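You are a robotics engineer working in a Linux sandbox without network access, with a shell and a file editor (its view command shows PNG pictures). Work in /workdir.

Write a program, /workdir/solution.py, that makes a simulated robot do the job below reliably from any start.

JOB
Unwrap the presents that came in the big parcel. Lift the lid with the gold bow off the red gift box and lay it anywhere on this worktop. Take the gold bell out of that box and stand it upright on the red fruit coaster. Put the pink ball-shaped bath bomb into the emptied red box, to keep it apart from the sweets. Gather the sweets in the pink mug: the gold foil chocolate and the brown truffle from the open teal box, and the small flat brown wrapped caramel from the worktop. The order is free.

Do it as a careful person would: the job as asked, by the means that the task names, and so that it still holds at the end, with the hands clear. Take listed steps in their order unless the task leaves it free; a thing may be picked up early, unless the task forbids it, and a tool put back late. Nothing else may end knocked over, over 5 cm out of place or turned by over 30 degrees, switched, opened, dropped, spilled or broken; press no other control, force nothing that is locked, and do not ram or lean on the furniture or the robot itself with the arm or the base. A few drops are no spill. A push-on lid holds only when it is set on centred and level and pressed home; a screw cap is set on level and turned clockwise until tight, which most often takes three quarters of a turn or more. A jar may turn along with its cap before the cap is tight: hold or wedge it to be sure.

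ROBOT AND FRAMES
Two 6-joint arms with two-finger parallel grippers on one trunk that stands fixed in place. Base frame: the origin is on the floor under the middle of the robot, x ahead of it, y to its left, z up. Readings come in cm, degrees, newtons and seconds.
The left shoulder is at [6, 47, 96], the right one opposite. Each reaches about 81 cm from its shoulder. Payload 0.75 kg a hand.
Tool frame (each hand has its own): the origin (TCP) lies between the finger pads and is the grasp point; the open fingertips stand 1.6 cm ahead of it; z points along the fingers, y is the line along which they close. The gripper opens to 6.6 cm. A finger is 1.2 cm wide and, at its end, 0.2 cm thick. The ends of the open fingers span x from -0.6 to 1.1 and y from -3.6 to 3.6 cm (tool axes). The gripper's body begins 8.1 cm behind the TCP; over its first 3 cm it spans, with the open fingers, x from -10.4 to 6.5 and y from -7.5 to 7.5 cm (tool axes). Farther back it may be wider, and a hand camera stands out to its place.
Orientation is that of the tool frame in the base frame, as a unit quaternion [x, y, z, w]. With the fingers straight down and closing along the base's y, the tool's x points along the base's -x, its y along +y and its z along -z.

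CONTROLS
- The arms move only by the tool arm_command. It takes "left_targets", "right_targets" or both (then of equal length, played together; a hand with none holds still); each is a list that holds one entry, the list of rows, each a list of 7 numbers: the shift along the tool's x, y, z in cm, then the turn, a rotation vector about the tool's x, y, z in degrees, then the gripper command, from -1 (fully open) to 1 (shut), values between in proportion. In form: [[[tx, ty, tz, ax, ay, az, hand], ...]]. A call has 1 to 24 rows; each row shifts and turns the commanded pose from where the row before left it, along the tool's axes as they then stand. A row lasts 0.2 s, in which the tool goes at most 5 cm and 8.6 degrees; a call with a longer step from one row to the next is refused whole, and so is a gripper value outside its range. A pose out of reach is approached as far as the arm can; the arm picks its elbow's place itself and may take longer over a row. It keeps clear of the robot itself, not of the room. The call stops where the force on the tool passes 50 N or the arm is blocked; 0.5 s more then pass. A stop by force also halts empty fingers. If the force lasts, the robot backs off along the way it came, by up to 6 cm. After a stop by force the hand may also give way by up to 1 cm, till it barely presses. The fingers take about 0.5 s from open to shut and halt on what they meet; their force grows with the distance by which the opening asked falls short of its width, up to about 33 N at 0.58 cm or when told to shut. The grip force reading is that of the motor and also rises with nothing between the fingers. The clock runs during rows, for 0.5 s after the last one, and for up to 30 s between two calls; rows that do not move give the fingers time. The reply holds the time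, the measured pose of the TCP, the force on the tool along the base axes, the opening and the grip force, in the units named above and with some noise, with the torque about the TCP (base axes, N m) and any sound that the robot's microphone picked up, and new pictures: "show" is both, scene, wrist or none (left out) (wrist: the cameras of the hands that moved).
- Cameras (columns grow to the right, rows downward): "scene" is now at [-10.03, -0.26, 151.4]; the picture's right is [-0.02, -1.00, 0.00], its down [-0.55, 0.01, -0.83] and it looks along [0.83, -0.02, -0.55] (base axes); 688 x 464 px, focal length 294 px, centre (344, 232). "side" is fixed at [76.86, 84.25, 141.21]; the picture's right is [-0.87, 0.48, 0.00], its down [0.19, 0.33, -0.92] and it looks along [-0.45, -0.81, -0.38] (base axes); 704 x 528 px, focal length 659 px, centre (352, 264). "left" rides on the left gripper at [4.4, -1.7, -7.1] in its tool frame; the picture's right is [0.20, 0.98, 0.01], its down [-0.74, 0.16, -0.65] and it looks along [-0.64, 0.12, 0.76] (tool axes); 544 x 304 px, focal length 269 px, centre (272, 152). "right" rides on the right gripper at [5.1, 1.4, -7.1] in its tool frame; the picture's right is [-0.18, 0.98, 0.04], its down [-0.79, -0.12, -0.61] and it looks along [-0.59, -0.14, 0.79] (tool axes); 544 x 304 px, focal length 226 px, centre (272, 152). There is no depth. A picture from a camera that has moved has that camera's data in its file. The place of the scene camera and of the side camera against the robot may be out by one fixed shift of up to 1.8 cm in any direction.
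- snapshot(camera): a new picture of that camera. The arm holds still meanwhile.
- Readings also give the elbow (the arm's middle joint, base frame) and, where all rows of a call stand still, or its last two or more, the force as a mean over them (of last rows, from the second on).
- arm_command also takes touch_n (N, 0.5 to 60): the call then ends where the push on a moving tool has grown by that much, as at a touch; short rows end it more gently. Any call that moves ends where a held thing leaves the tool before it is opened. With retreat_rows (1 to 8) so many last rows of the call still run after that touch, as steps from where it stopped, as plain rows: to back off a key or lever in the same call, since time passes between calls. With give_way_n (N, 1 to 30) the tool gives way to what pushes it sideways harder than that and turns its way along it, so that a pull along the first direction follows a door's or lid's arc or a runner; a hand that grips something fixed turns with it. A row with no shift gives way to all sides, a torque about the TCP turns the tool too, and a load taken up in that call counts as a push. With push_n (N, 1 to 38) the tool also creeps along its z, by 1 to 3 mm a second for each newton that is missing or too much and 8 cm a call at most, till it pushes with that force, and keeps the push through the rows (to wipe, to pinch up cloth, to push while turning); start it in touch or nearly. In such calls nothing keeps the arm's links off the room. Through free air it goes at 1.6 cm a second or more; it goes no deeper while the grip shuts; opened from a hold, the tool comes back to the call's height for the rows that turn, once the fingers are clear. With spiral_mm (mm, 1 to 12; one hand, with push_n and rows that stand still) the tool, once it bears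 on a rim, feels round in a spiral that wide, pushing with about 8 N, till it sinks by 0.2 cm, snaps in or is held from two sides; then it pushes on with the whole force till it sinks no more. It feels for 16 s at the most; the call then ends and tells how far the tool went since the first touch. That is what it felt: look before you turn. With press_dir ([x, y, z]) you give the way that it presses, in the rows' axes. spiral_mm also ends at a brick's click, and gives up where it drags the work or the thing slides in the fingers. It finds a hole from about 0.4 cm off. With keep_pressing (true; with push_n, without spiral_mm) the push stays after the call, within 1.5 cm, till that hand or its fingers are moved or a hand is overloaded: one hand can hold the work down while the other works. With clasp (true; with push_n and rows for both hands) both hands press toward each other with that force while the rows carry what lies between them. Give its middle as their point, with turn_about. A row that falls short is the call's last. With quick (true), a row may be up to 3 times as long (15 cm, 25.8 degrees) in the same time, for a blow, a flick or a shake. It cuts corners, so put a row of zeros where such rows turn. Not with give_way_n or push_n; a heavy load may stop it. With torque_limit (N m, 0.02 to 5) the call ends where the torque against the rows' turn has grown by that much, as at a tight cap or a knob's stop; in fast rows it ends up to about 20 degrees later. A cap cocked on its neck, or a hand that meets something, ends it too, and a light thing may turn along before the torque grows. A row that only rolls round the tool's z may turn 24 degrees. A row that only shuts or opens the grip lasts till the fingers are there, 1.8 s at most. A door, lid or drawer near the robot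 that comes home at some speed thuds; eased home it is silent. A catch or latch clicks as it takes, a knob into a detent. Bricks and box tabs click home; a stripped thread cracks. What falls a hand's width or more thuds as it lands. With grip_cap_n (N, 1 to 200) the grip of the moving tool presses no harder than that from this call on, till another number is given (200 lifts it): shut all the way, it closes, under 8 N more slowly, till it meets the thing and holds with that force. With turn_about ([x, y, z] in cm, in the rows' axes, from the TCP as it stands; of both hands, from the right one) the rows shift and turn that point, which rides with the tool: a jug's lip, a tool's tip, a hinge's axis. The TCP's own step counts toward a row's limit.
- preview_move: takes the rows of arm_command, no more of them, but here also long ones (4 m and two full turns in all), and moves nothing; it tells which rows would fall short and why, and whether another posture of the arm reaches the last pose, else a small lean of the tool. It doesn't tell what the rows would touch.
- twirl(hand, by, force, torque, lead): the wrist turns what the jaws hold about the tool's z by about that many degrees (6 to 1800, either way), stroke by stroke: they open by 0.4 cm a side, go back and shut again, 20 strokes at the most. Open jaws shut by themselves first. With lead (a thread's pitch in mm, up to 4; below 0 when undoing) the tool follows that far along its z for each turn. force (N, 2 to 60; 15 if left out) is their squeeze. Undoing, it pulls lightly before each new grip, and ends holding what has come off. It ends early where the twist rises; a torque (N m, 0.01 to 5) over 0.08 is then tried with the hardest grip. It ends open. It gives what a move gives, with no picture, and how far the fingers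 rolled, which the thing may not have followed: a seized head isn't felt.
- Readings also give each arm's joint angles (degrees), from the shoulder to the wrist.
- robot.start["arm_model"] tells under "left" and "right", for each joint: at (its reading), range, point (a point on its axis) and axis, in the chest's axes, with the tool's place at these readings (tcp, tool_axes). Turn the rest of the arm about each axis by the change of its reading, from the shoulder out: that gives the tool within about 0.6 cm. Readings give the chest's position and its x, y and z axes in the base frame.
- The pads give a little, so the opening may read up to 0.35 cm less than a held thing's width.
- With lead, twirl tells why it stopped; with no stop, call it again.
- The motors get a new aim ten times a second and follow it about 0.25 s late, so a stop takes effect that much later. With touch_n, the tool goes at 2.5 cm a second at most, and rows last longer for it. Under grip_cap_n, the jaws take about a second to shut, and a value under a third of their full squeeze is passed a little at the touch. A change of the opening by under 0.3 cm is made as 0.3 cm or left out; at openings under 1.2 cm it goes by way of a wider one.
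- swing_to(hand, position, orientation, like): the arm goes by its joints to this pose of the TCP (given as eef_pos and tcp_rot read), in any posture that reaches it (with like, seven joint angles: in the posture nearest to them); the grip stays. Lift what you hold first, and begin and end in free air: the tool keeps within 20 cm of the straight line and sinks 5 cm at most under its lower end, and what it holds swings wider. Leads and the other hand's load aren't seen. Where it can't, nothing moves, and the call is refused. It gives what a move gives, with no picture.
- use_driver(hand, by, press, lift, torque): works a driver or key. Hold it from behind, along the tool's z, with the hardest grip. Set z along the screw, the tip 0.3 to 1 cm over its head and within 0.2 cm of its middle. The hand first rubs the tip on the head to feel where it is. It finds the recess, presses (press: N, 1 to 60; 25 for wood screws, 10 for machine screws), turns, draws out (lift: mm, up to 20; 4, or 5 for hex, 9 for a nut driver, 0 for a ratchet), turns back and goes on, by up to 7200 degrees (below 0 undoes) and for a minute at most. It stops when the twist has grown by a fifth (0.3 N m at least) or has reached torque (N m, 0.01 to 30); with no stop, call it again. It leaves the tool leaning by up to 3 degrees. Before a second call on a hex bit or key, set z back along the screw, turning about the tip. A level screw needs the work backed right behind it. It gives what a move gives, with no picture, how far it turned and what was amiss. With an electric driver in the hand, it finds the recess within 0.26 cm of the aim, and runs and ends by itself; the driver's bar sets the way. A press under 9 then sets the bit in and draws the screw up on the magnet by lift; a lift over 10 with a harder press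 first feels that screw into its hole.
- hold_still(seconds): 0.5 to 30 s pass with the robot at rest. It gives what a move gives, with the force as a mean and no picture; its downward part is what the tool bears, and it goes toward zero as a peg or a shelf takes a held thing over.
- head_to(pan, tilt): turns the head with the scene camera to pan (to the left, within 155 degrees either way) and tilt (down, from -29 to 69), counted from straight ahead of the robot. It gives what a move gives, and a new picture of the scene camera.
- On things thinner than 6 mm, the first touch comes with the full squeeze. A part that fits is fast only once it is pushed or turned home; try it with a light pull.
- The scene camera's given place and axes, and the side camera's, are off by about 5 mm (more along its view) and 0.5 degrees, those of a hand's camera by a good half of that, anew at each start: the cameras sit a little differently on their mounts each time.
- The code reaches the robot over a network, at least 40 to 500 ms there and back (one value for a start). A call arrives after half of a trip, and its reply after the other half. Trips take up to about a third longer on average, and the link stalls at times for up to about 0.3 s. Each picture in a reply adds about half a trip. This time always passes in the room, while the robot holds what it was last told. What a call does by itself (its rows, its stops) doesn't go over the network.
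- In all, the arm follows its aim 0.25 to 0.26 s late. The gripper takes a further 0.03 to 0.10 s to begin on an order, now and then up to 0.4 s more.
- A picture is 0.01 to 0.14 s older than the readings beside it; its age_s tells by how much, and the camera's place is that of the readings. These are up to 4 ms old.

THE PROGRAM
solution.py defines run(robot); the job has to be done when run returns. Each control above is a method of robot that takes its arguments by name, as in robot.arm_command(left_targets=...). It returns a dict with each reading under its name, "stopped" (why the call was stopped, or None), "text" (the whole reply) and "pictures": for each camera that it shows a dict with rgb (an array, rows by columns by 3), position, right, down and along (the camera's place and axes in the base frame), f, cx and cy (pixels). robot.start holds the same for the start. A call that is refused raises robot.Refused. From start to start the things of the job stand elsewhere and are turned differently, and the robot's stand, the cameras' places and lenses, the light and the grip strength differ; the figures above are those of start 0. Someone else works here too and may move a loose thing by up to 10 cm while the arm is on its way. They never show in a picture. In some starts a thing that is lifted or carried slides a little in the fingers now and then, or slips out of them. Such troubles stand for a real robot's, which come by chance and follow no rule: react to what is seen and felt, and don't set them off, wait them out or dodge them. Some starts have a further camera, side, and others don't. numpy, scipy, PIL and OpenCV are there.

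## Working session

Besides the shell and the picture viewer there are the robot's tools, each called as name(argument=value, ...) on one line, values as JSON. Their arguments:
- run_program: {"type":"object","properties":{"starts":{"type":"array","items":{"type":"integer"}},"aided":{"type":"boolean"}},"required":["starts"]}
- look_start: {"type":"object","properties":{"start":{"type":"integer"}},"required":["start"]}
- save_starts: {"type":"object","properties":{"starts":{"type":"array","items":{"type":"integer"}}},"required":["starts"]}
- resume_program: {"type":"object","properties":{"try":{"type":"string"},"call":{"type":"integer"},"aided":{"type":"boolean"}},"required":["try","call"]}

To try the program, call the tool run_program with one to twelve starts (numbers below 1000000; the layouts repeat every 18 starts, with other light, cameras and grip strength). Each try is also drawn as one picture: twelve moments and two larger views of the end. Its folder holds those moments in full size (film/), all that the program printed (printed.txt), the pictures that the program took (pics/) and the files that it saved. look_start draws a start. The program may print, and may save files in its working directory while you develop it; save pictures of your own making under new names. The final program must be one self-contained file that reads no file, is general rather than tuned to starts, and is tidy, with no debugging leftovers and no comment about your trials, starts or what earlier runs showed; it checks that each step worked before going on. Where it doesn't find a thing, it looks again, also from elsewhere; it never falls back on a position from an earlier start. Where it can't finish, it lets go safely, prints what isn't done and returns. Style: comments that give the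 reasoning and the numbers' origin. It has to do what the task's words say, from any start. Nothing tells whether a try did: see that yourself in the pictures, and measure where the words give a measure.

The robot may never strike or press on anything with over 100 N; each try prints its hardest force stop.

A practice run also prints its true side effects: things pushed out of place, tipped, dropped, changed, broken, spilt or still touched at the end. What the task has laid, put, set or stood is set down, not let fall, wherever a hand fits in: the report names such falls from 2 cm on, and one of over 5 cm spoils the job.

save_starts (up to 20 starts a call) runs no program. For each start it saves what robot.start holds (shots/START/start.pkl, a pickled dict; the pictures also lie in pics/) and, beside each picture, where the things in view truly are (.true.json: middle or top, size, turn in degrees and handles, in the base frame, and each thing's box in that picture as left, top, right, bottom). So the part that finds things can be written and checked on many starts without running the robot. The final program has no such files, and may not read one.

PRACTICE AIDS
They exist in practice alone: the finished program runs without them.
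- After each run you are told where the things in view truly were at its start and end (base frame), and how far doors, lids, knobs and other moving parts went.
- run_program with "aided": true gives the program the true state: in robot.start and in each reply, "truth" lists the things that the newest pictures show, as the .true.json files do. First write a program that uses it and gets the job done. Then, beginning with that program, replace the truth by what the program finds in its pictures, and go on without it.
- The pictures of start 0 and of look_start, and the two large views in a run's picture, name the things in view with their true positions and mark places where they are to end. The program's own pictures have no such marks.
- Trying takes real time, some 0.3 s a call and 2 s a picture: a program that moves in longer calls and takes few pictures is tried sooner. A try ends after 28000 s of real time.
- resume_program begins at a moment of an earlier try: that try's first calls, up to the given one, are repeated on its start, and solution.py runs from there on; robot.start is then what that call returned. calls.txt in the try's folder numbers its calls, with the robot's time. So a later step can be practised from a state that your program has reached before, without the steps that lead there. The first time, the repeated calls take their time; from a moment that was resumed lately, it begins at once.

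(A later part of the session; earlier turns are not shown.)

View /workdir/tmp/a.png

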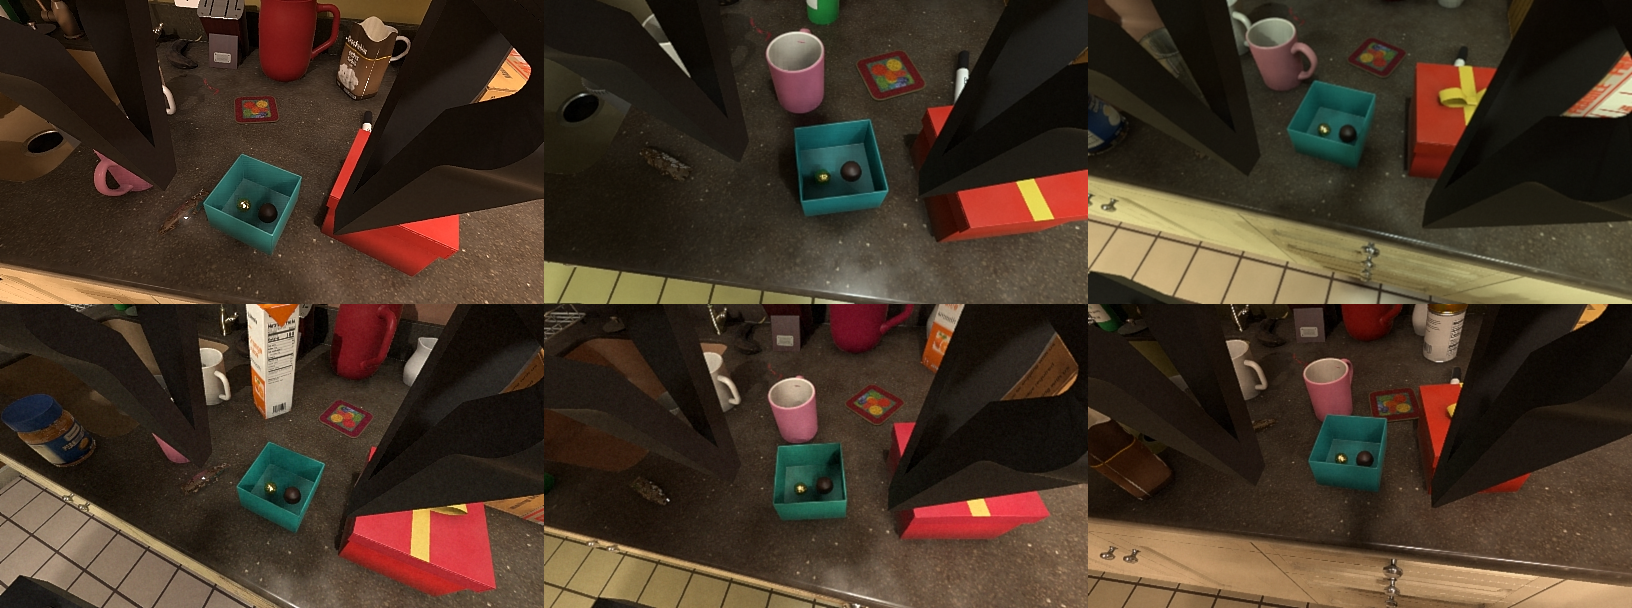

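```bash
cd /workdir; mkdir -p dev; cat > dev/xlib.py <<'E'
import numpy as np, cv2, pickle
from scipy.spatial.transform import Rotation as Rot
np.set_printoptions(precision=2,suppress=True,linewidth=200)
SH={'left':np.array([6,47,96.]),'right':np.array([6,-47,96.])}
DOWN=np.diag([-1.,1,-1])
def rz(a): return Rot.from_euler('z',a,degrees=True).as_matrix()
def ry(a): return Rot.from_euler('y',a,degrees=True).as_matrix()
def rx(a): return Rot.from_euler('x',a,degrees=True).as_matrix()
def ori(yaw,tilt=0,az=None):
    az=yaw if az is None else az
    return rz(az)@ry(-tilt)@rz(yaw-az)@DOWN
LOG=[]
class Arm:
    def __init__(s,robot,h):
        s.robot,s.h=robot,h; s.take(robot.start); s.cp,s.cR=s.p.copy(),s.R.copy(); s.g=-1 if s.gap>6.4 else 1
    def take(s,r):
        s.r=r; h=s.h
        s.p=np.array(r[h+'_eef_pos']); s.R=Rot.from_quat(r[h+'_tcp_rot']).as_matrix(); s.gap=r[h+'_finger_gap']; s.F=np.array(r[h+'_force'])
    def az(s,p): d=np.asarray(p)[:2]-SH[s.h][:2]; return np.degrees(np.arctan2(d[1],d[0]))
    def move(s,p=None,R=None,g=None,step=3.,still=0,tag='',**kw):
        p=s.cp if p is None else np.asarray(p,float); R=s.cR if R is None else R
        if g is not None: s.g=g
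        rv=Rot.from_matrix(s.cR.T@R).as_rotvec(degrees=True)
        n=int(max(1,np.ceil(np.linalg.norm(p-s.cp)/step),np.ceil(np.linalg.norm(rv)/7)))
        d=(p-s.cp)/n; dR=Rot.from_rotvec(rv/n,degrees=True).as_matrix(); rows=[]; C=s.cR
        for i in range(n):
            rows.append([*map(float,C.T@d),*map(float,rv/n),float(s.g)]); C=C@dR
        rows+=[[0,0,0,0,0,0,float(s.g)]]*still
        s.cp,s.cR=p.copy(),R.copy()
        for i in range(0,len(rows),24):
            r=s.robot.arm_command(**{s.h+'_targets':[rows[i:i+24]]},**kw); s.take(r)
            if r['stopped']: break
        print(s.h,tag,'cmd',p,'err',s.p-p,Rot.from_matrix(s.R@R.T).as_rotvec(degrees=True),'F',s.F,'gap',s.gap,r[s.h+'_grasp_force'],'t',r['clock'],r['stopped'])
        if r['stopped']: s.cp,s.cR=s.p.copy(),s.R.copy(); print(r['text'])
        return r
    def snap(s,tag,cam=None):
        r=s.robot.snapshot(camera=cam or s.h); LOG.append((tag,s.h,cam or s.h,r)); pickle.dump(LOG,open('log.pkl','wb')); return r
def truth(r,name):
    t=r['truth']; t=t['things'] if isinstance(t,dict) else t
    return [x for x in t if x['name']==name]
E
cat > dev/e1.py <<'E'
def run(robot):
    L,Rr=Arm(robot,'left'),Arm(robot,'right'); S=robot.start
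    print(type(S['truth']))
    lid=truth(S,'box lid')[0]; c=np.array(lid['centre']); top=lid['foot_top_z'][1]
    for i in range(2): L.move(tag='zero')
    print(L.r['text'])
    az=L.az(c); yaw=lid['yaw']+90
    R=ori(yaw,20,az)
    k=np.array([c[0],c[1],top])
    L.move(k-R[:,2]*12,R,tag='above'); L.move(tag='zero'); L.move(tag='zero'); r=L.snap('lid12'); print(r['text'], list(r))
    L.move(k-R[:,2]*4,R,tag='near'); L.snap('lid4'); L.snap('side','side')
    L.move(k+[0,0,.5],R,tag='at',step=1); L.snap('lid0')
    L.move(g=1,still=3,tag='shut'); L.snap('shut');L.snap('side','side')
    L.move(k+[0,0,8],R,tag='lift',step=1); L.snap('lift'); L.snap('side','side')
    q=np.array([33,-14,top-7.5]); R2=ori(yaw,45,L.az(q))
    print(robot.preview_move(left_targets=[[[0,-30,0,0,0,0,1]]])['text'])
    q=np.array([30,58,top-7.5])
    L.move(q+[0,0,16],rz(40)@R,tag='over')
    L.move(q+[0,0,2],tag='low');L.move(q-[0,0,2],tag='touch',touch_n=4,step=.5)
    L.move(g=-1,still=2); L.move(q+[0,0,20])
    for t in (10,40):
        R=ori(az,t); L.move(k-R[:,2]*6,R,tag='bell'); r=L.snap('bell')
    print(r['truth'])
    L.snap('scene','scene')
    L.move(k+[-10,10,15],ori(0))
    c=np.array(truth(S,'wrapped caramel')[0]['centre'])
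    L.move(c+[-6,0,14],ori(0,-10)); L.snap('car')
    L.move(c+[-1,0,5],ori(0)); L.snap('car'); L.snap('side','side')
    L.move(c+[-8,0,25],ori(0))
    c=np.array(truth(S,'bath bomb')[0]['centre'])
    Rr.move(c+[-3,0,10],ori(0)); Rr.snap('bomb')
    Rr.move(c+[0,0,5],ori(0)); Rr.snap('bomb')
    Rr.move(c+[-3,0,4],ori(0,35)); Rr.snap('bomb')
    Rr.move(c+[-3,0,20],ori(0))
E
cat dev/xlib.py dev/e1.py > solution.py
```

```text
(no output)
```

run_program(starts=[16], aided=true)

```text
start 16: the program ran to its end; ended at 46 s after 42 calls; force stops 0; side effects: none; picture: runs/002_start16/film.png
truly, at the start (base frame, cm): box lid middle [38.8, 3.6, 101.1], turned -105.0 degrees; fruit coaster middle [52.9, 16.0, 91.7], turned -71.0 degrees; wrapped caramel middle [36.9, 44.9, 92.4], turned 140.0 degrees; mug middle [54.7, 30.5, 96.2], turned -112.0 degrees; foil chocolate middle [37.8, 22.7, 92.8], turned -98.0 degrees; chocolate truffle middle [37.5, 18.8, 93.0], turned -98.0 degrees; bath bomb middle [45.2, -28.7, 94.1], turned -118.0 degrees; gift box middle [38.8, 3.6, 96.3], turned -105.0 degrees; gift box middle [37.6, 20.7, 94.6], turned -98.0 degrees; wooden star middle [35.5, -67.7, 92.3], turned -90.0 degrees; big parcel middle [65.7, -47.0, 100.0], turned -90.0 degrees; front packing tape middle [50.8, -17.0, 100.0], turned -90.0 degrees; marker pen middle [56.7, 2.8, 92.4], turned -100.0 degrees
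truly, at the end (base frame, cm): box lid middle [38.3, 0.4, 101.1], turned -104.0 degrees; fruit coaster middle [52.9, 16.0, 91.7], turned -71.0 degrees; wrapped caramel middle [36.9, 44.9, 92.4], turned 140.0 degrees; mug middle [54.7, 30.5, 96.2], turned -112.0 degrees; foil chocolate middle [37.8, 22.7, 92.8], turned -98.0 degrees; chocolate truffle middle [37.5, 18.8, 93.0], turned -98.0 degrees; bath bomb middle [45.2, -28.7, 94.1], turned -118.0 degrees; gift box middle [38.3, 0.5, 96.3], turned -104.0 degrees; front packing tape middle [50.8, -17.0, 100.0], turned -90.0 degrees; top packing tape middle [65.8, -17.0, 108.5], turned -90.0 degrees; brown parcel end middle [65.8, -14.3, 100.0], turned -90.0 degrees; big parcel middle [65.7, -47.0, 100.0], turned -90.0 degrees; mug middle [55.9, 46.6, 96.4], turned -110.0 degrees; gift box middle [37.6, 20.7, 94.6], turned -98.0 degrees; marker pen middle [56.7, 2.8, 92.4], turned -100.0 degrees; marker cap middle [61.8, 1.8, 92.3], turned -100.0 degrees
truly, parts that move: top kitchen chest drawer slides from 0 (shut) to 585 (open) mm: 0 at the start, 0 to 0 on the way, 0 at the end
 93.6]}, {'name': 'chocolate truffle', 'centre': [37.5, 18.8, 93.0], 'size': [3.1, 3.1, 2.2], 'yaw': -98.0, 'tilt': 0, 'foot_top_z': [91.9, 94.1]}, {'name': 'bath bomb', 'centre': [45.2, -28.7, 94.1], 'size': [5.8, 5.9, 5.3], 'yaw': -118.0, 'tilt': 0, 'foot_top_z': [91.5, 96.8]}, {'name': 'gift box', 'centre': [38.3, 0.5, 96.3], 'size': [13.1, 13.1, 9.7], 'yaw': -104.0, 'tilt': 0, 'foot_top_z': [91.5, 101.2]}, {'name': 'gift box', 'centre': [37.6, 20.7, 94.6], 'size': [10.1, 10.1, 6.2], 'yaw': -98.0, 'tilt': 0, 'foot_top_z': [91.5, 97.7]}, {'name': 'marker pen', 'centre': [56.7, 2.8, 92.4], 'size': [1.8, 1.8, 11.9], 'yaw': -100.0, 'tilt':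 90, 'foot_top_z': [91.2, 93.6]}, {'name': 'front packing tape', 'centre': [50.8, -17.0, 100.0], 'size': [4.8, 16.9, 0.0], 'yaw': -90.0, 'tilt': 90, 'foot_top_z': [91.6, 108.4]}, {'name': 'marker cap', 'centre': [61.8, 1.8, 92.3], 'size': [2.0, 1.8, 4.6], 'yaw': -100.0, 'tilt': 90, 'foot_top_z': [91.1, 93.6]}, {'name': 'wooden star', 'centre': [35.5, -67.7, 92.3], 'size': [7.5, 7.1, 1.7], 'yaw': -90.0, 'tilt': 0, 'foot_top_z': [91.5, 93.2]}, {'name': 'top kitchen chest drawer', 'centre': [52.0, 12.8, 78.3], 'handles': [[23.8, 12.9, 80.2]], 'moves': 'slides', 'axis': [-1.0, 0.0, 0.0], 'now': 0.0, 'shut_open': [0.0, 58.5]}, {'name': 'brown parcel end', 'centre': [65.8, -14.3, 100.0], 'size': [11.5, 30.0, 16.9], 'yaw': -90.0, 'tilt': 0, 'foot_top_z': [91.5, 108.5]}, {'name': 'tumbler', 'centre': [71.2, 8.0, 96.3], 'size': [8.2, 8.0, 9.6], 'yaw': 176.0, 'tilt': 0, 'foot_top_z': [91.5, 101.1]}]
left  cmd [ 28.8  13.6 118.2] err [-0.3   0.08  0.4 ] [-0.23 -0.46 -0.46] F [-12.5  16.3 -17.8] gap 6.59 0.1 t 32.5 None
left  cmd [ 30.9  44.9 106.4] err [-0.04 -0.16 -0.05] [-0.8   0.55  0.07] F [11.5 -1.2  7.1] gap 6.59 0.1 t 35.4 None
left  cmd [35.9 44.9 97.4] err [-0.32  0.08  0.44] [-0.69 -0.34 -0.11] F [-0.1  0.9  5.7] gap 6.59 0.0 t 36.9 None
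left  cmd [ 28.9  44.9 117.4] err [ 0.25  0.35 -0.72] [-0.46  1.49  0.  ] F [ 2.  -0.4 -7.5] gap 6.59 0.0 t 39.2 None
right  cmd [ 42.2 -28.7 104.1] err [-0.25 -0.25 -0.04] [-0.57  0.69  0.11] F [-14.1  -8.7  -6.2] gap 6.59 0.0 t 41.7 None
right  cmd [ 45.2 -28.7  99.1] err [-0.1   0.28  0.37] [-0.11 -0.34  0.11] F [3.3 2.7 6.9] gap 6.59 0.1 t 42.7 None
right  cmd [ 42.2 -28.7  98.1] err [ 0.22  0.04 -0.75] [-0.87  1.28 -0.28] F [12.5  9.7  1.2] gap 6.59 0.1 t 44.4 None
right  cmd [ 42.2 -28.7 114.1] err [-0.08  0.02 -0.05] [-0.46 -0.34  0.  ] F [-16.7  -8.  -13.6] gap 6.59 0.2 t 46.2 None
```

```bash
cd /workdir; ls runs/002_start16 runs/002_start16/pics | head -60; cut -c1-260 runs/002_start16/printed.txt | head -70
```

```text
runs/002_start16:
calls.txt
film
film.png
log.pkl
pics
printed.txt
solution.py

runs/002_start16/pics:
000_left.json
000_left.png
000_right.json
000_right.png
000_scene.json
000_scene.png
000_side.json
000_side.png
006_left.json
006_left.png
009_left.json
009_left.png
010_side.json
010_side.png
012_left.json
012_left.png
014_left.json
014_left.png
015_side.json
015_side.png
018_left.json
018_left.png
019_side.json
019_side.png
029_left.json
029_left.png
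032_left.json
032_left.png
033_scene.json
033_scene.png
037_left.json
037_left.png
039_left.json
039_left.png
040_side.json
040_side.png
044_right.json
044_right.png
046_right.json
046_right.png
048_right.json
048_right.png
<class 'list'>
left zero cmd [ 25.64  13.56 119.93] err [0. 0. 0.] [0. 0. 0.] F [-2.   2.7 -4.7] gap 6.59 0.1 t 0.8 None
left zero cmd [ 25.64  13.56 119.93] err [0. 0. 0.] [0. 0. 0.] F [-1.9  2.5 -4.2] gap 6.59 0.1 t 1.5 None
clock: 1.5
left_eef_pos: [25.64, 13.56, 119.93]
left_tcp_rot: [0.001, 1.0, 0.004, -0.003]
left_force: [-1.9, 2.5, -4.2]
left_mean force: [-1.62, 2.52, -4.13]
left_ft_torque: [-0.14, -0.02, -0.01]
left_finger_gap: 6.59
left_grasp_force: 0.1
left_joint angles: [59.5, 16.3, 0.0, 39.7, 0.2, 124.6, 59.5]
left_elbow: [13.21, 34.8, 123.09]
right_eef_pos: [30.01, -47.02, 115.71]
right_tcp_rot: [-0.001, 1.0, -0.001, -0.004]
right_force: [-1.6, 1.4, -1.5]
right_mean force: [-0.56, 1.18, -1.45]
right_ft_torque: [-0.05, -0.33, -0.03]
right_finger_gap: 6.59
right_grasp_force: 0.1
right_joint angles: [0.0, -19.2, 0.0, 91.0, -0.1, 108.8, -0.2]
right_elbow: [1.7, -47.01, 126.3]
left joints allow a turn about the tool's z of: [230.0, -110.0]
chest position: [0.0, -0.02, 96.01]
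chest axes: [[1.0, 0.0, 0.0], [0.0, 1.0, 0.0], [0.0, 0.0, 1.0]]
head pan, tilt: [6.2, 44.4]
left above cmd [ 36.33   6.87 114.48] err [-0.1   0.39  0.94] [-0.51  0.07  0.11] F [ 1.7 -1.5  5.8] gap 6.59 0.1 t 3.1 None
left zero cmd [ 36.33   6.87 114.48] err [0.02 0.33 0.77] [-0.54 -0.16  0.14] F [ 3.5 -2.8  7.8] gap 6.59 0.1 t 3.9 None
left zero cmd [ 36.33   6.87 114.48] err [0.02 0.33 0.77] [-0.54 -0.16  0.14] F [ 3.9 -2.4  8.5] gap 6.59 0.0 t 4.6 None
taken ['stopped', 'text', 'taken', 'truth', 'pictures']
left near cmd [ 37.98   4.69 106.96] err [-0.16  0.32  1.  ] [-0.57 -0.25  0.26] F [ 2.2 -1.4  7.2] gap 6.59 0.1 t 5.9 None
left at cmd [ 38.8   3.6 103.7] err [-0.19  0.33  1.94] [-1.23 -0.74  0.36] F [ 4.9 -6.  22.2] gap 6.59 0.1 t 7.4 None
left shut cmd [ 38.8   3.6 103.7] err [0.08 0.3  1.26] [-0.87 -0.56  0.37] F [ 3.6 -2.3 11.5] gap 0.0 19.4 t 9.2 None
left lift cmd [ 38.8   3.6 111.2] err [-0.04  0.24  0.3 ] [-0.3   0.08  0.37] F [-15.6  21.9 -14.7] gap 0.0 18.8 t 11.6 None
left hand would fall short: row 1 (row 1: the arm is stretched; short by 26.6 cm and 0.0 degrees; no clear posture reaches the last pose from here)
left over cmd [ 30.   58.  111.7] err [-0.42  0.06 -0.38] [-0.92  0.23 -0.17] F [-6.3 -6.2 -9. ] gap 0.0 18.9 t 16.3 None
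left low cmd [30.  58.  97.7] err [-0.28 -0.17  0.15] [-0.55 -0.13  0.27] F [-1.2  0.5  7. ] gap 0.0 19.0 t 17.8 None
left touch cmd [30.  58.  93.7] err [-0.1  -0.11  0.1 ] [-0.59 -0.26  0.02] F [-0.4 -0.2  8. ] gap 0.0 19.0 t 20.0 None
left  cmd [30.  58.  93.7] err [ 0.11 -0.43  0.16] [-1.61 -0.71  0.25] F [-0.1 -3.8 13.7] gap 6.4 0.0 t 21.6 None
left  cmd [ 30.   58.  115.7] err [-0.27 -0.02 -0.61] [-0.87  0.01 -0.16] F [ -6.1  -5.8 -10.4] gap 6.59 0.0 t 23.7 None
left bell cmd [ 38.17   4.43 109.11] err [-0.09  0.23  0.03] [-0.19 -0.    0.5 ] F [-15.4  20.5 -13.1] gap 6.59 0.1 t 28.1 None
left bell cmd [ 36.47   6.68 107.8 ] err [ 0.16 -0.25 -1.23] [1.35 1.29 0.09] F [  9.9 -15.4   4.4] gap 6.59 0.1 t 29.7 None
[{'name': 'box lid', 'centre': [38.3, 0.4, 101.1], 'size': [13.8, 13.8, 4.2], 'yaw': -104.0, 'tilt': 0, 'foot_top_z': [99.0, 103.2]}, {'name': 'fruit coaster', 'centre': [52.9, 16.0, 91.7], 'size': [9.8, 9.8, 0.4], 'yaw': -71.0, 'tilt': 0, 'foot_top_z': [91.5,
left  cmd [ 28.8  13.6 118.2] err [-0.3   0.08  0.4 ] [-0.23 -0.46 -0.46] F [-12.5  16.3 -17.8] gap 6.59 0.1 t 32.5 None
left  cmd [ 30.9  44.9 106.4] err [-0.04 -0.16 -0.05] [-0.8   0.55  0.07] F [11.5 -1.2  7.1] gap 6.59 0.1 t 35.4 None
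left  cmd [35.9 44.9 97.4] err [-0.32  0.08  0.44] [-0.69 -0.34 -0.11] F [-0.1  0.9  5.7] gap 6.59 0.0 t 36.9 None
left  cmd [ 28.9  44.9 117.4] err [ 0.25  0.35 -0.72] [-0.46  1.49  0.  ] F [ 2.  -0.4 -7.5] gap 6.59 0.0 t 39.2 None
right  cmd [ 42.2 -28.7 104.1] err [-0.25 -0.25 -0.04] [-0.57  0.69  0.11] F [-14.1  -8.7  -6.2] gap 6.59 0.0 t 41.7 None
right  cmd [ 45.2 -28.7  99.1] err [-0.1   0.28  0.37] [-0.11 -0.34  0.11] F [3.3 2.7 6.9] gap 6.59 0.1 t 42.7 None
right  cmd [ 42.2 -28.7  98.1] err [ 0.22  0.04 -0.75] [-0.87  1.28 -0.28] F [12.5  9.7  1.2] gap 6.59 0.1 t 44.4 None
right  cmd [ 42.2 -28.7 114.1] err [-0.08  0.02 -0.05] [-0.46 -0.34  0.  ] F [-16.7  -8.  -13.6] gap 6.59 0.2 t 46.2 None
```

View /workdir/runs/002_start16/film.png

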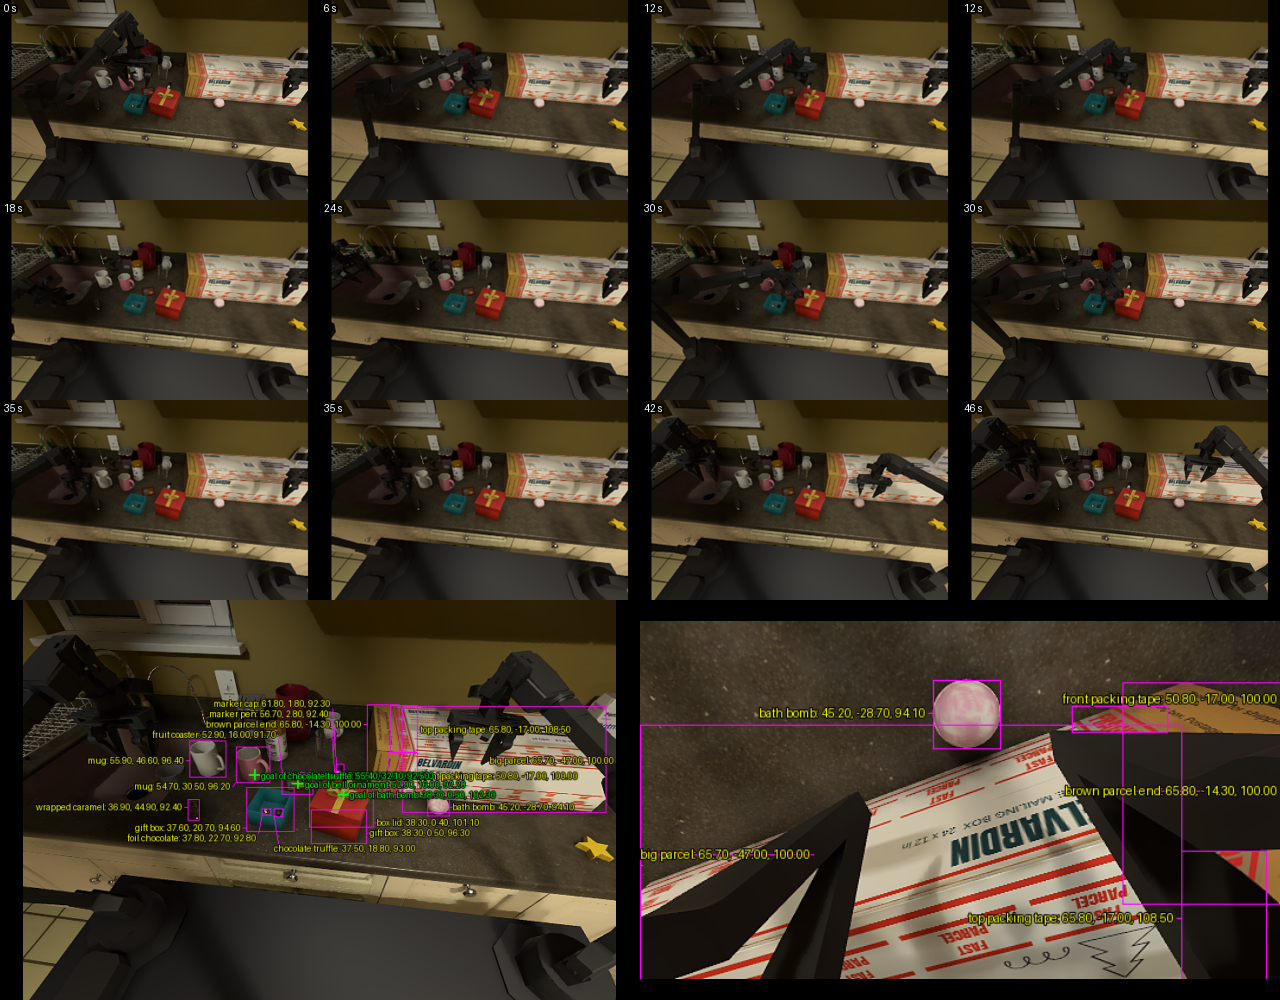

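```bash
cd /workdir; cat > dev/mont.py <<'E'
import sys,cv2,numpy as np,glob
# usage: mont.py out cols scale files...   (hand pictures are shown turned by 180 degrees)
out,cols,sc=sys.argv[1],int(sys.argv[2]),float(sys.argv[3]); ims=[]
for f in sys.argv[4:]:
    im=cv2.imread(f)
    if im.shape[:2]==(304,544): im=im[::-1,::-1]
    im=(255*(im/255.)**.8).astype(np.uint8)
    k=min(544*sc/im.shape[1],304*sc/im.shape[0]); im=cv2.resize(im,None,fx=k,fy=k,interpolation=cv2.INTER_AREA if k<1 else cv2.INTER_CUBIC)
    o=np.zeros((int(304*sc)+2,int(544*sc)+2,3),np.uint8); o[:im.shape[0],:im.shape[1]]=im
    p=f.split('/'); cv2.putText(o,(p[1].split('start')[-1]+' ' if len(p)>2 else '')+p[-1][:-4],(3,14),0,.45,(0,255,0),1); ims.append(o)
while len(ims)%cols: ims.append(ims[0]*0)
cv2.imwrite(out,np.vstack([np.hstack(ims[i:i+cols]) for i in range(0,len(ims),cols)]))
E
P=runs/002_start16/pics; python3 dev/mont.py tmp/a.png 3 1 $P/00[69]_left.png $P/01[24]_left.png $P/029_left.png $P/03[279]_left.png $P/04?_right.png $P/015_side.png
```

```text
(no output)
```

View /workdir/tmp/a.png

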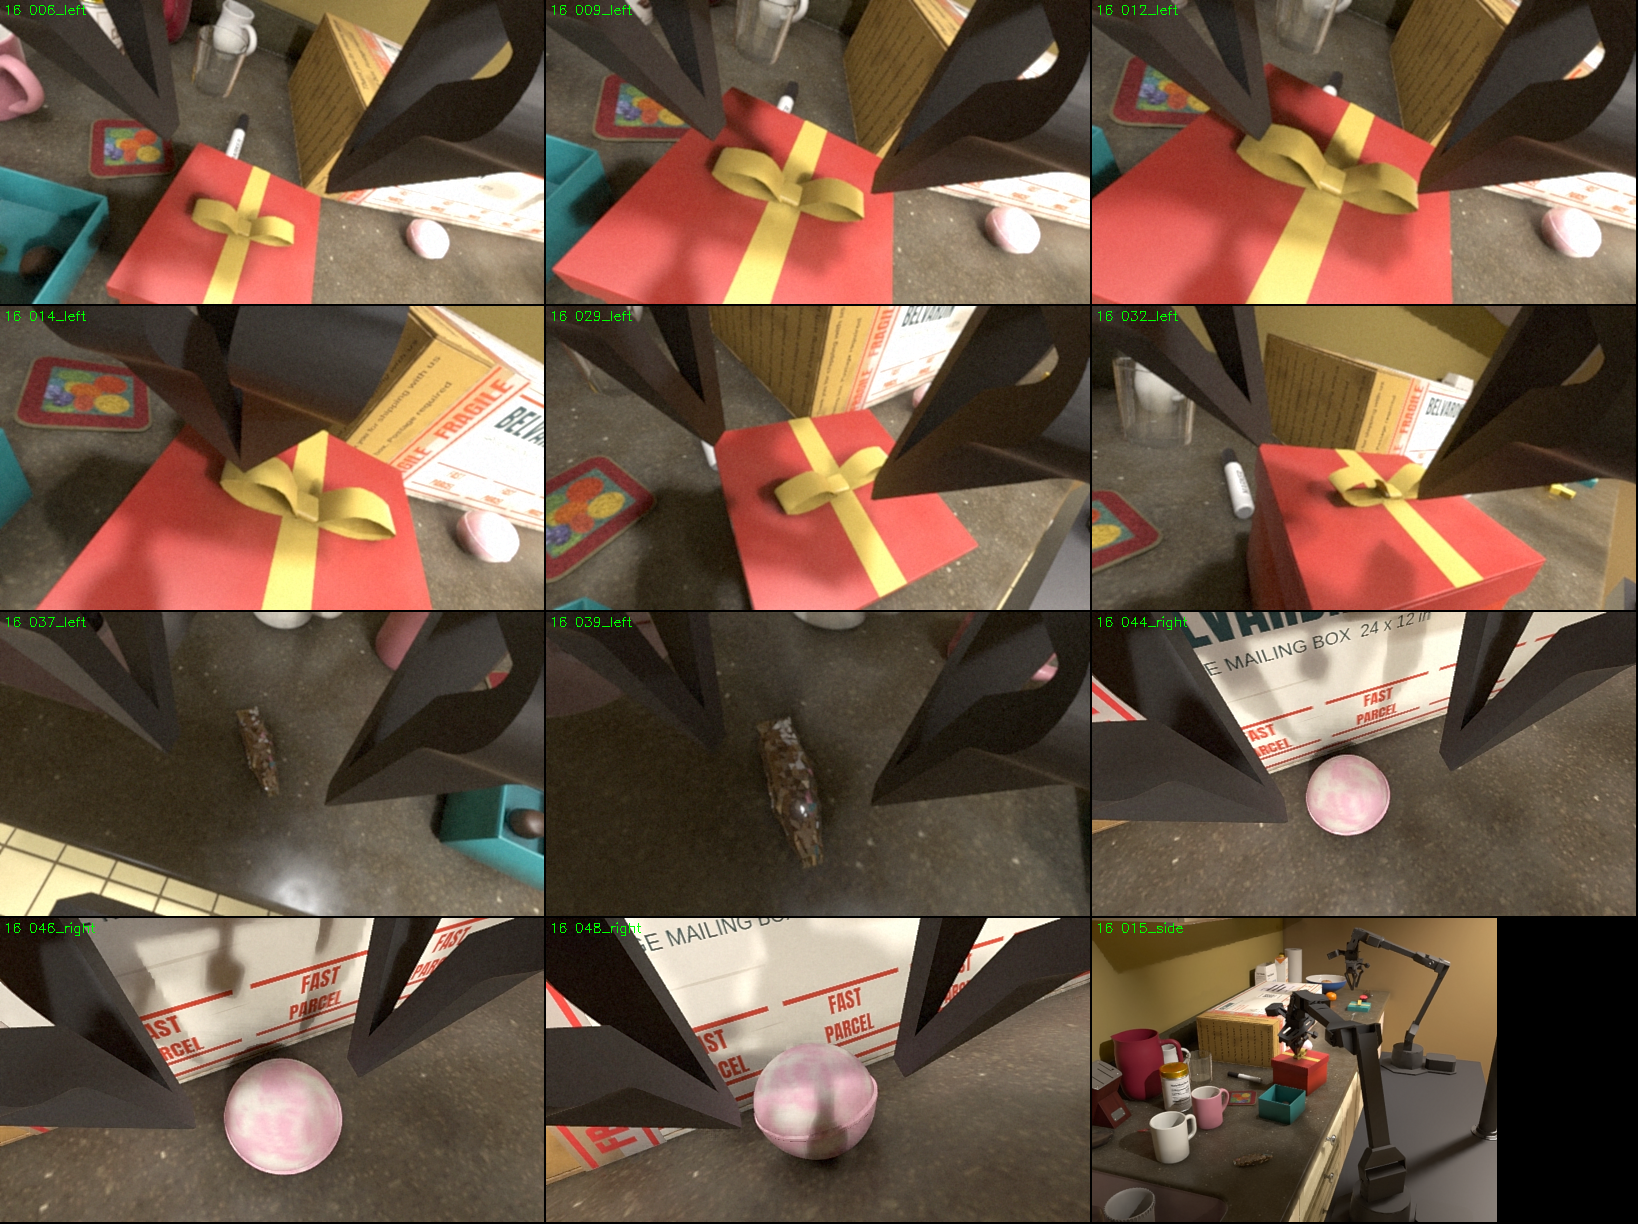

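```bash
cd /workdir; python3 - <<'E'
s=open('dev/xlib.py').read()
s=s.replace("        print(s.h,tag,'cmd'","        MOVES.append((s.h,tag,p.copy(),R.copy(),{k:v for k,v in r.items() if k not in('pictures','truth')})); pickle.dump(MOVES,open('moves.pkl','wb'))\n        print(s.h,tag,'cmd'")
s=s.replace("LOG=[]","LOG=[];MOVES=[]")
s=s.replace("LOG.append((tag,s.h,cam or s.h,r))","LOG.append((tag,s.h,cam or s.h,r,{k:v for k,v in s.r.items() if k not in('pictures','truth')}))")
s=s.replace("    def snap(","""    def goto(s,p,R=None,n=2,**kw):
        R=s.cR if R is None else R
        s.move(p,R,still=2,**kw)
        for i in range(n):
            if np.linalg.norm(s.p-p)>.15: s.move(s.cp+p-s.p,tag='corr',still=2)
    def snap(""")
s=s.replace("; print(r['text'])","")
open('dev/xlib.py','w').write(s)
E
cat > dev/e2.py <<'E'
def run(robot):
    L,Rr=Arm(robot,'left'),Arm(robot,'right'); S=robot.start
    pickle.dump(S,open('start.pkl','wb'))
    lid=truth(S,'box lid')[0]; c=np.array(lid['centre']); top=lid['foot_top_z'][1]
    teal=np.array([b for b in truth(S,'gift box') if b['size'][0]<11][0]['centre'])
    k=np.array([c[0],c[1],top])
    rng=np.random.default_rng(1)
    for A,tg,N in((L,teal+[0,0,3],9),(L,k,7),(Rr,k,7)):
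        cam=S['pictures'][A.h]; R0=Rot.from_quat(S[A.h+'_tcp_rot']).as_matrix(); cp=R0.T@(cam['position']-S[A.h+'_eef_pos'])
        if A is Rr: L.move([28,30,122],ori(-30))
        n=0
        for it in range(3000):
            az=A.az(tg); R=ori(az+rng.uniform(-60,60),rng.uniform(-25,40),az+rng.uniform(-50,50))
            d=np.array([0,0,4.])-cp; d/=np.linalg.norm(d)
            p=tg-R@(cp+d*rng.uniform(20,32)); w=p-20*R[:,2]
            if not(33<np.linalg.norm(w-SH[A.h])<58 and top+5<p[2]<120): continue
            A.move(p,R,still=3,tag='cal'); A.snap('cal'); n+=1
            if n==N: break
    Rr.move([28,-45,120],ori(0))
    yaw=lid['yaw']
    R=ori(yaw,30)
    g=k+[0,0,-1.6]-R[:,2]*1.8
    L.goto(g+[0,0,8],R,tag='above'); L.snap('lid8')
    L.goto(g+[0,0,3],R,tag='above',g=-.6); L.snap('lid3')
    L.move(L.cp-[0,0,5],step=.3,touch_n=3,tag='touch'); L.snap('lid0')
    L.move(g=1,still=3,tag='shut',grip_cap_n=15); L.snap('shut')
    L.move(L.cp+[0,0,8],tag='lift',step=.5); L.snap('lift')
    q=np.array([32,c[1]-18,g[2]-7.5])
    L.goto(q+[0,0,16],ori(L.az(q),30),tag='over')
    L.move(L.cp-[0,0,13],tag='low');L.move(L.cp-[0,0,6],tag='touch',touch_n=3,step=.3); L.snap('down')
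    L.move(g=-.5,still=2); L.move(L.cp+[0,0,20]); L.move(g=-1)
    az=L.az(k)
    for t,o in ((-15,[-3,3,7]),(10,[-3,3,6]),(35,[-4,4,4])):
        L.move(k+o,ori(az,t),tag='bell',still=2); r=L.snap('bell')
    print(truth(r,'bell ornament'))
    L.move([28,30,122],ori(-30))
    L.snap('scene','scene')
E
cat dev/xlib.py dev/e2.py > solution.py
```

```text
(no output)
```

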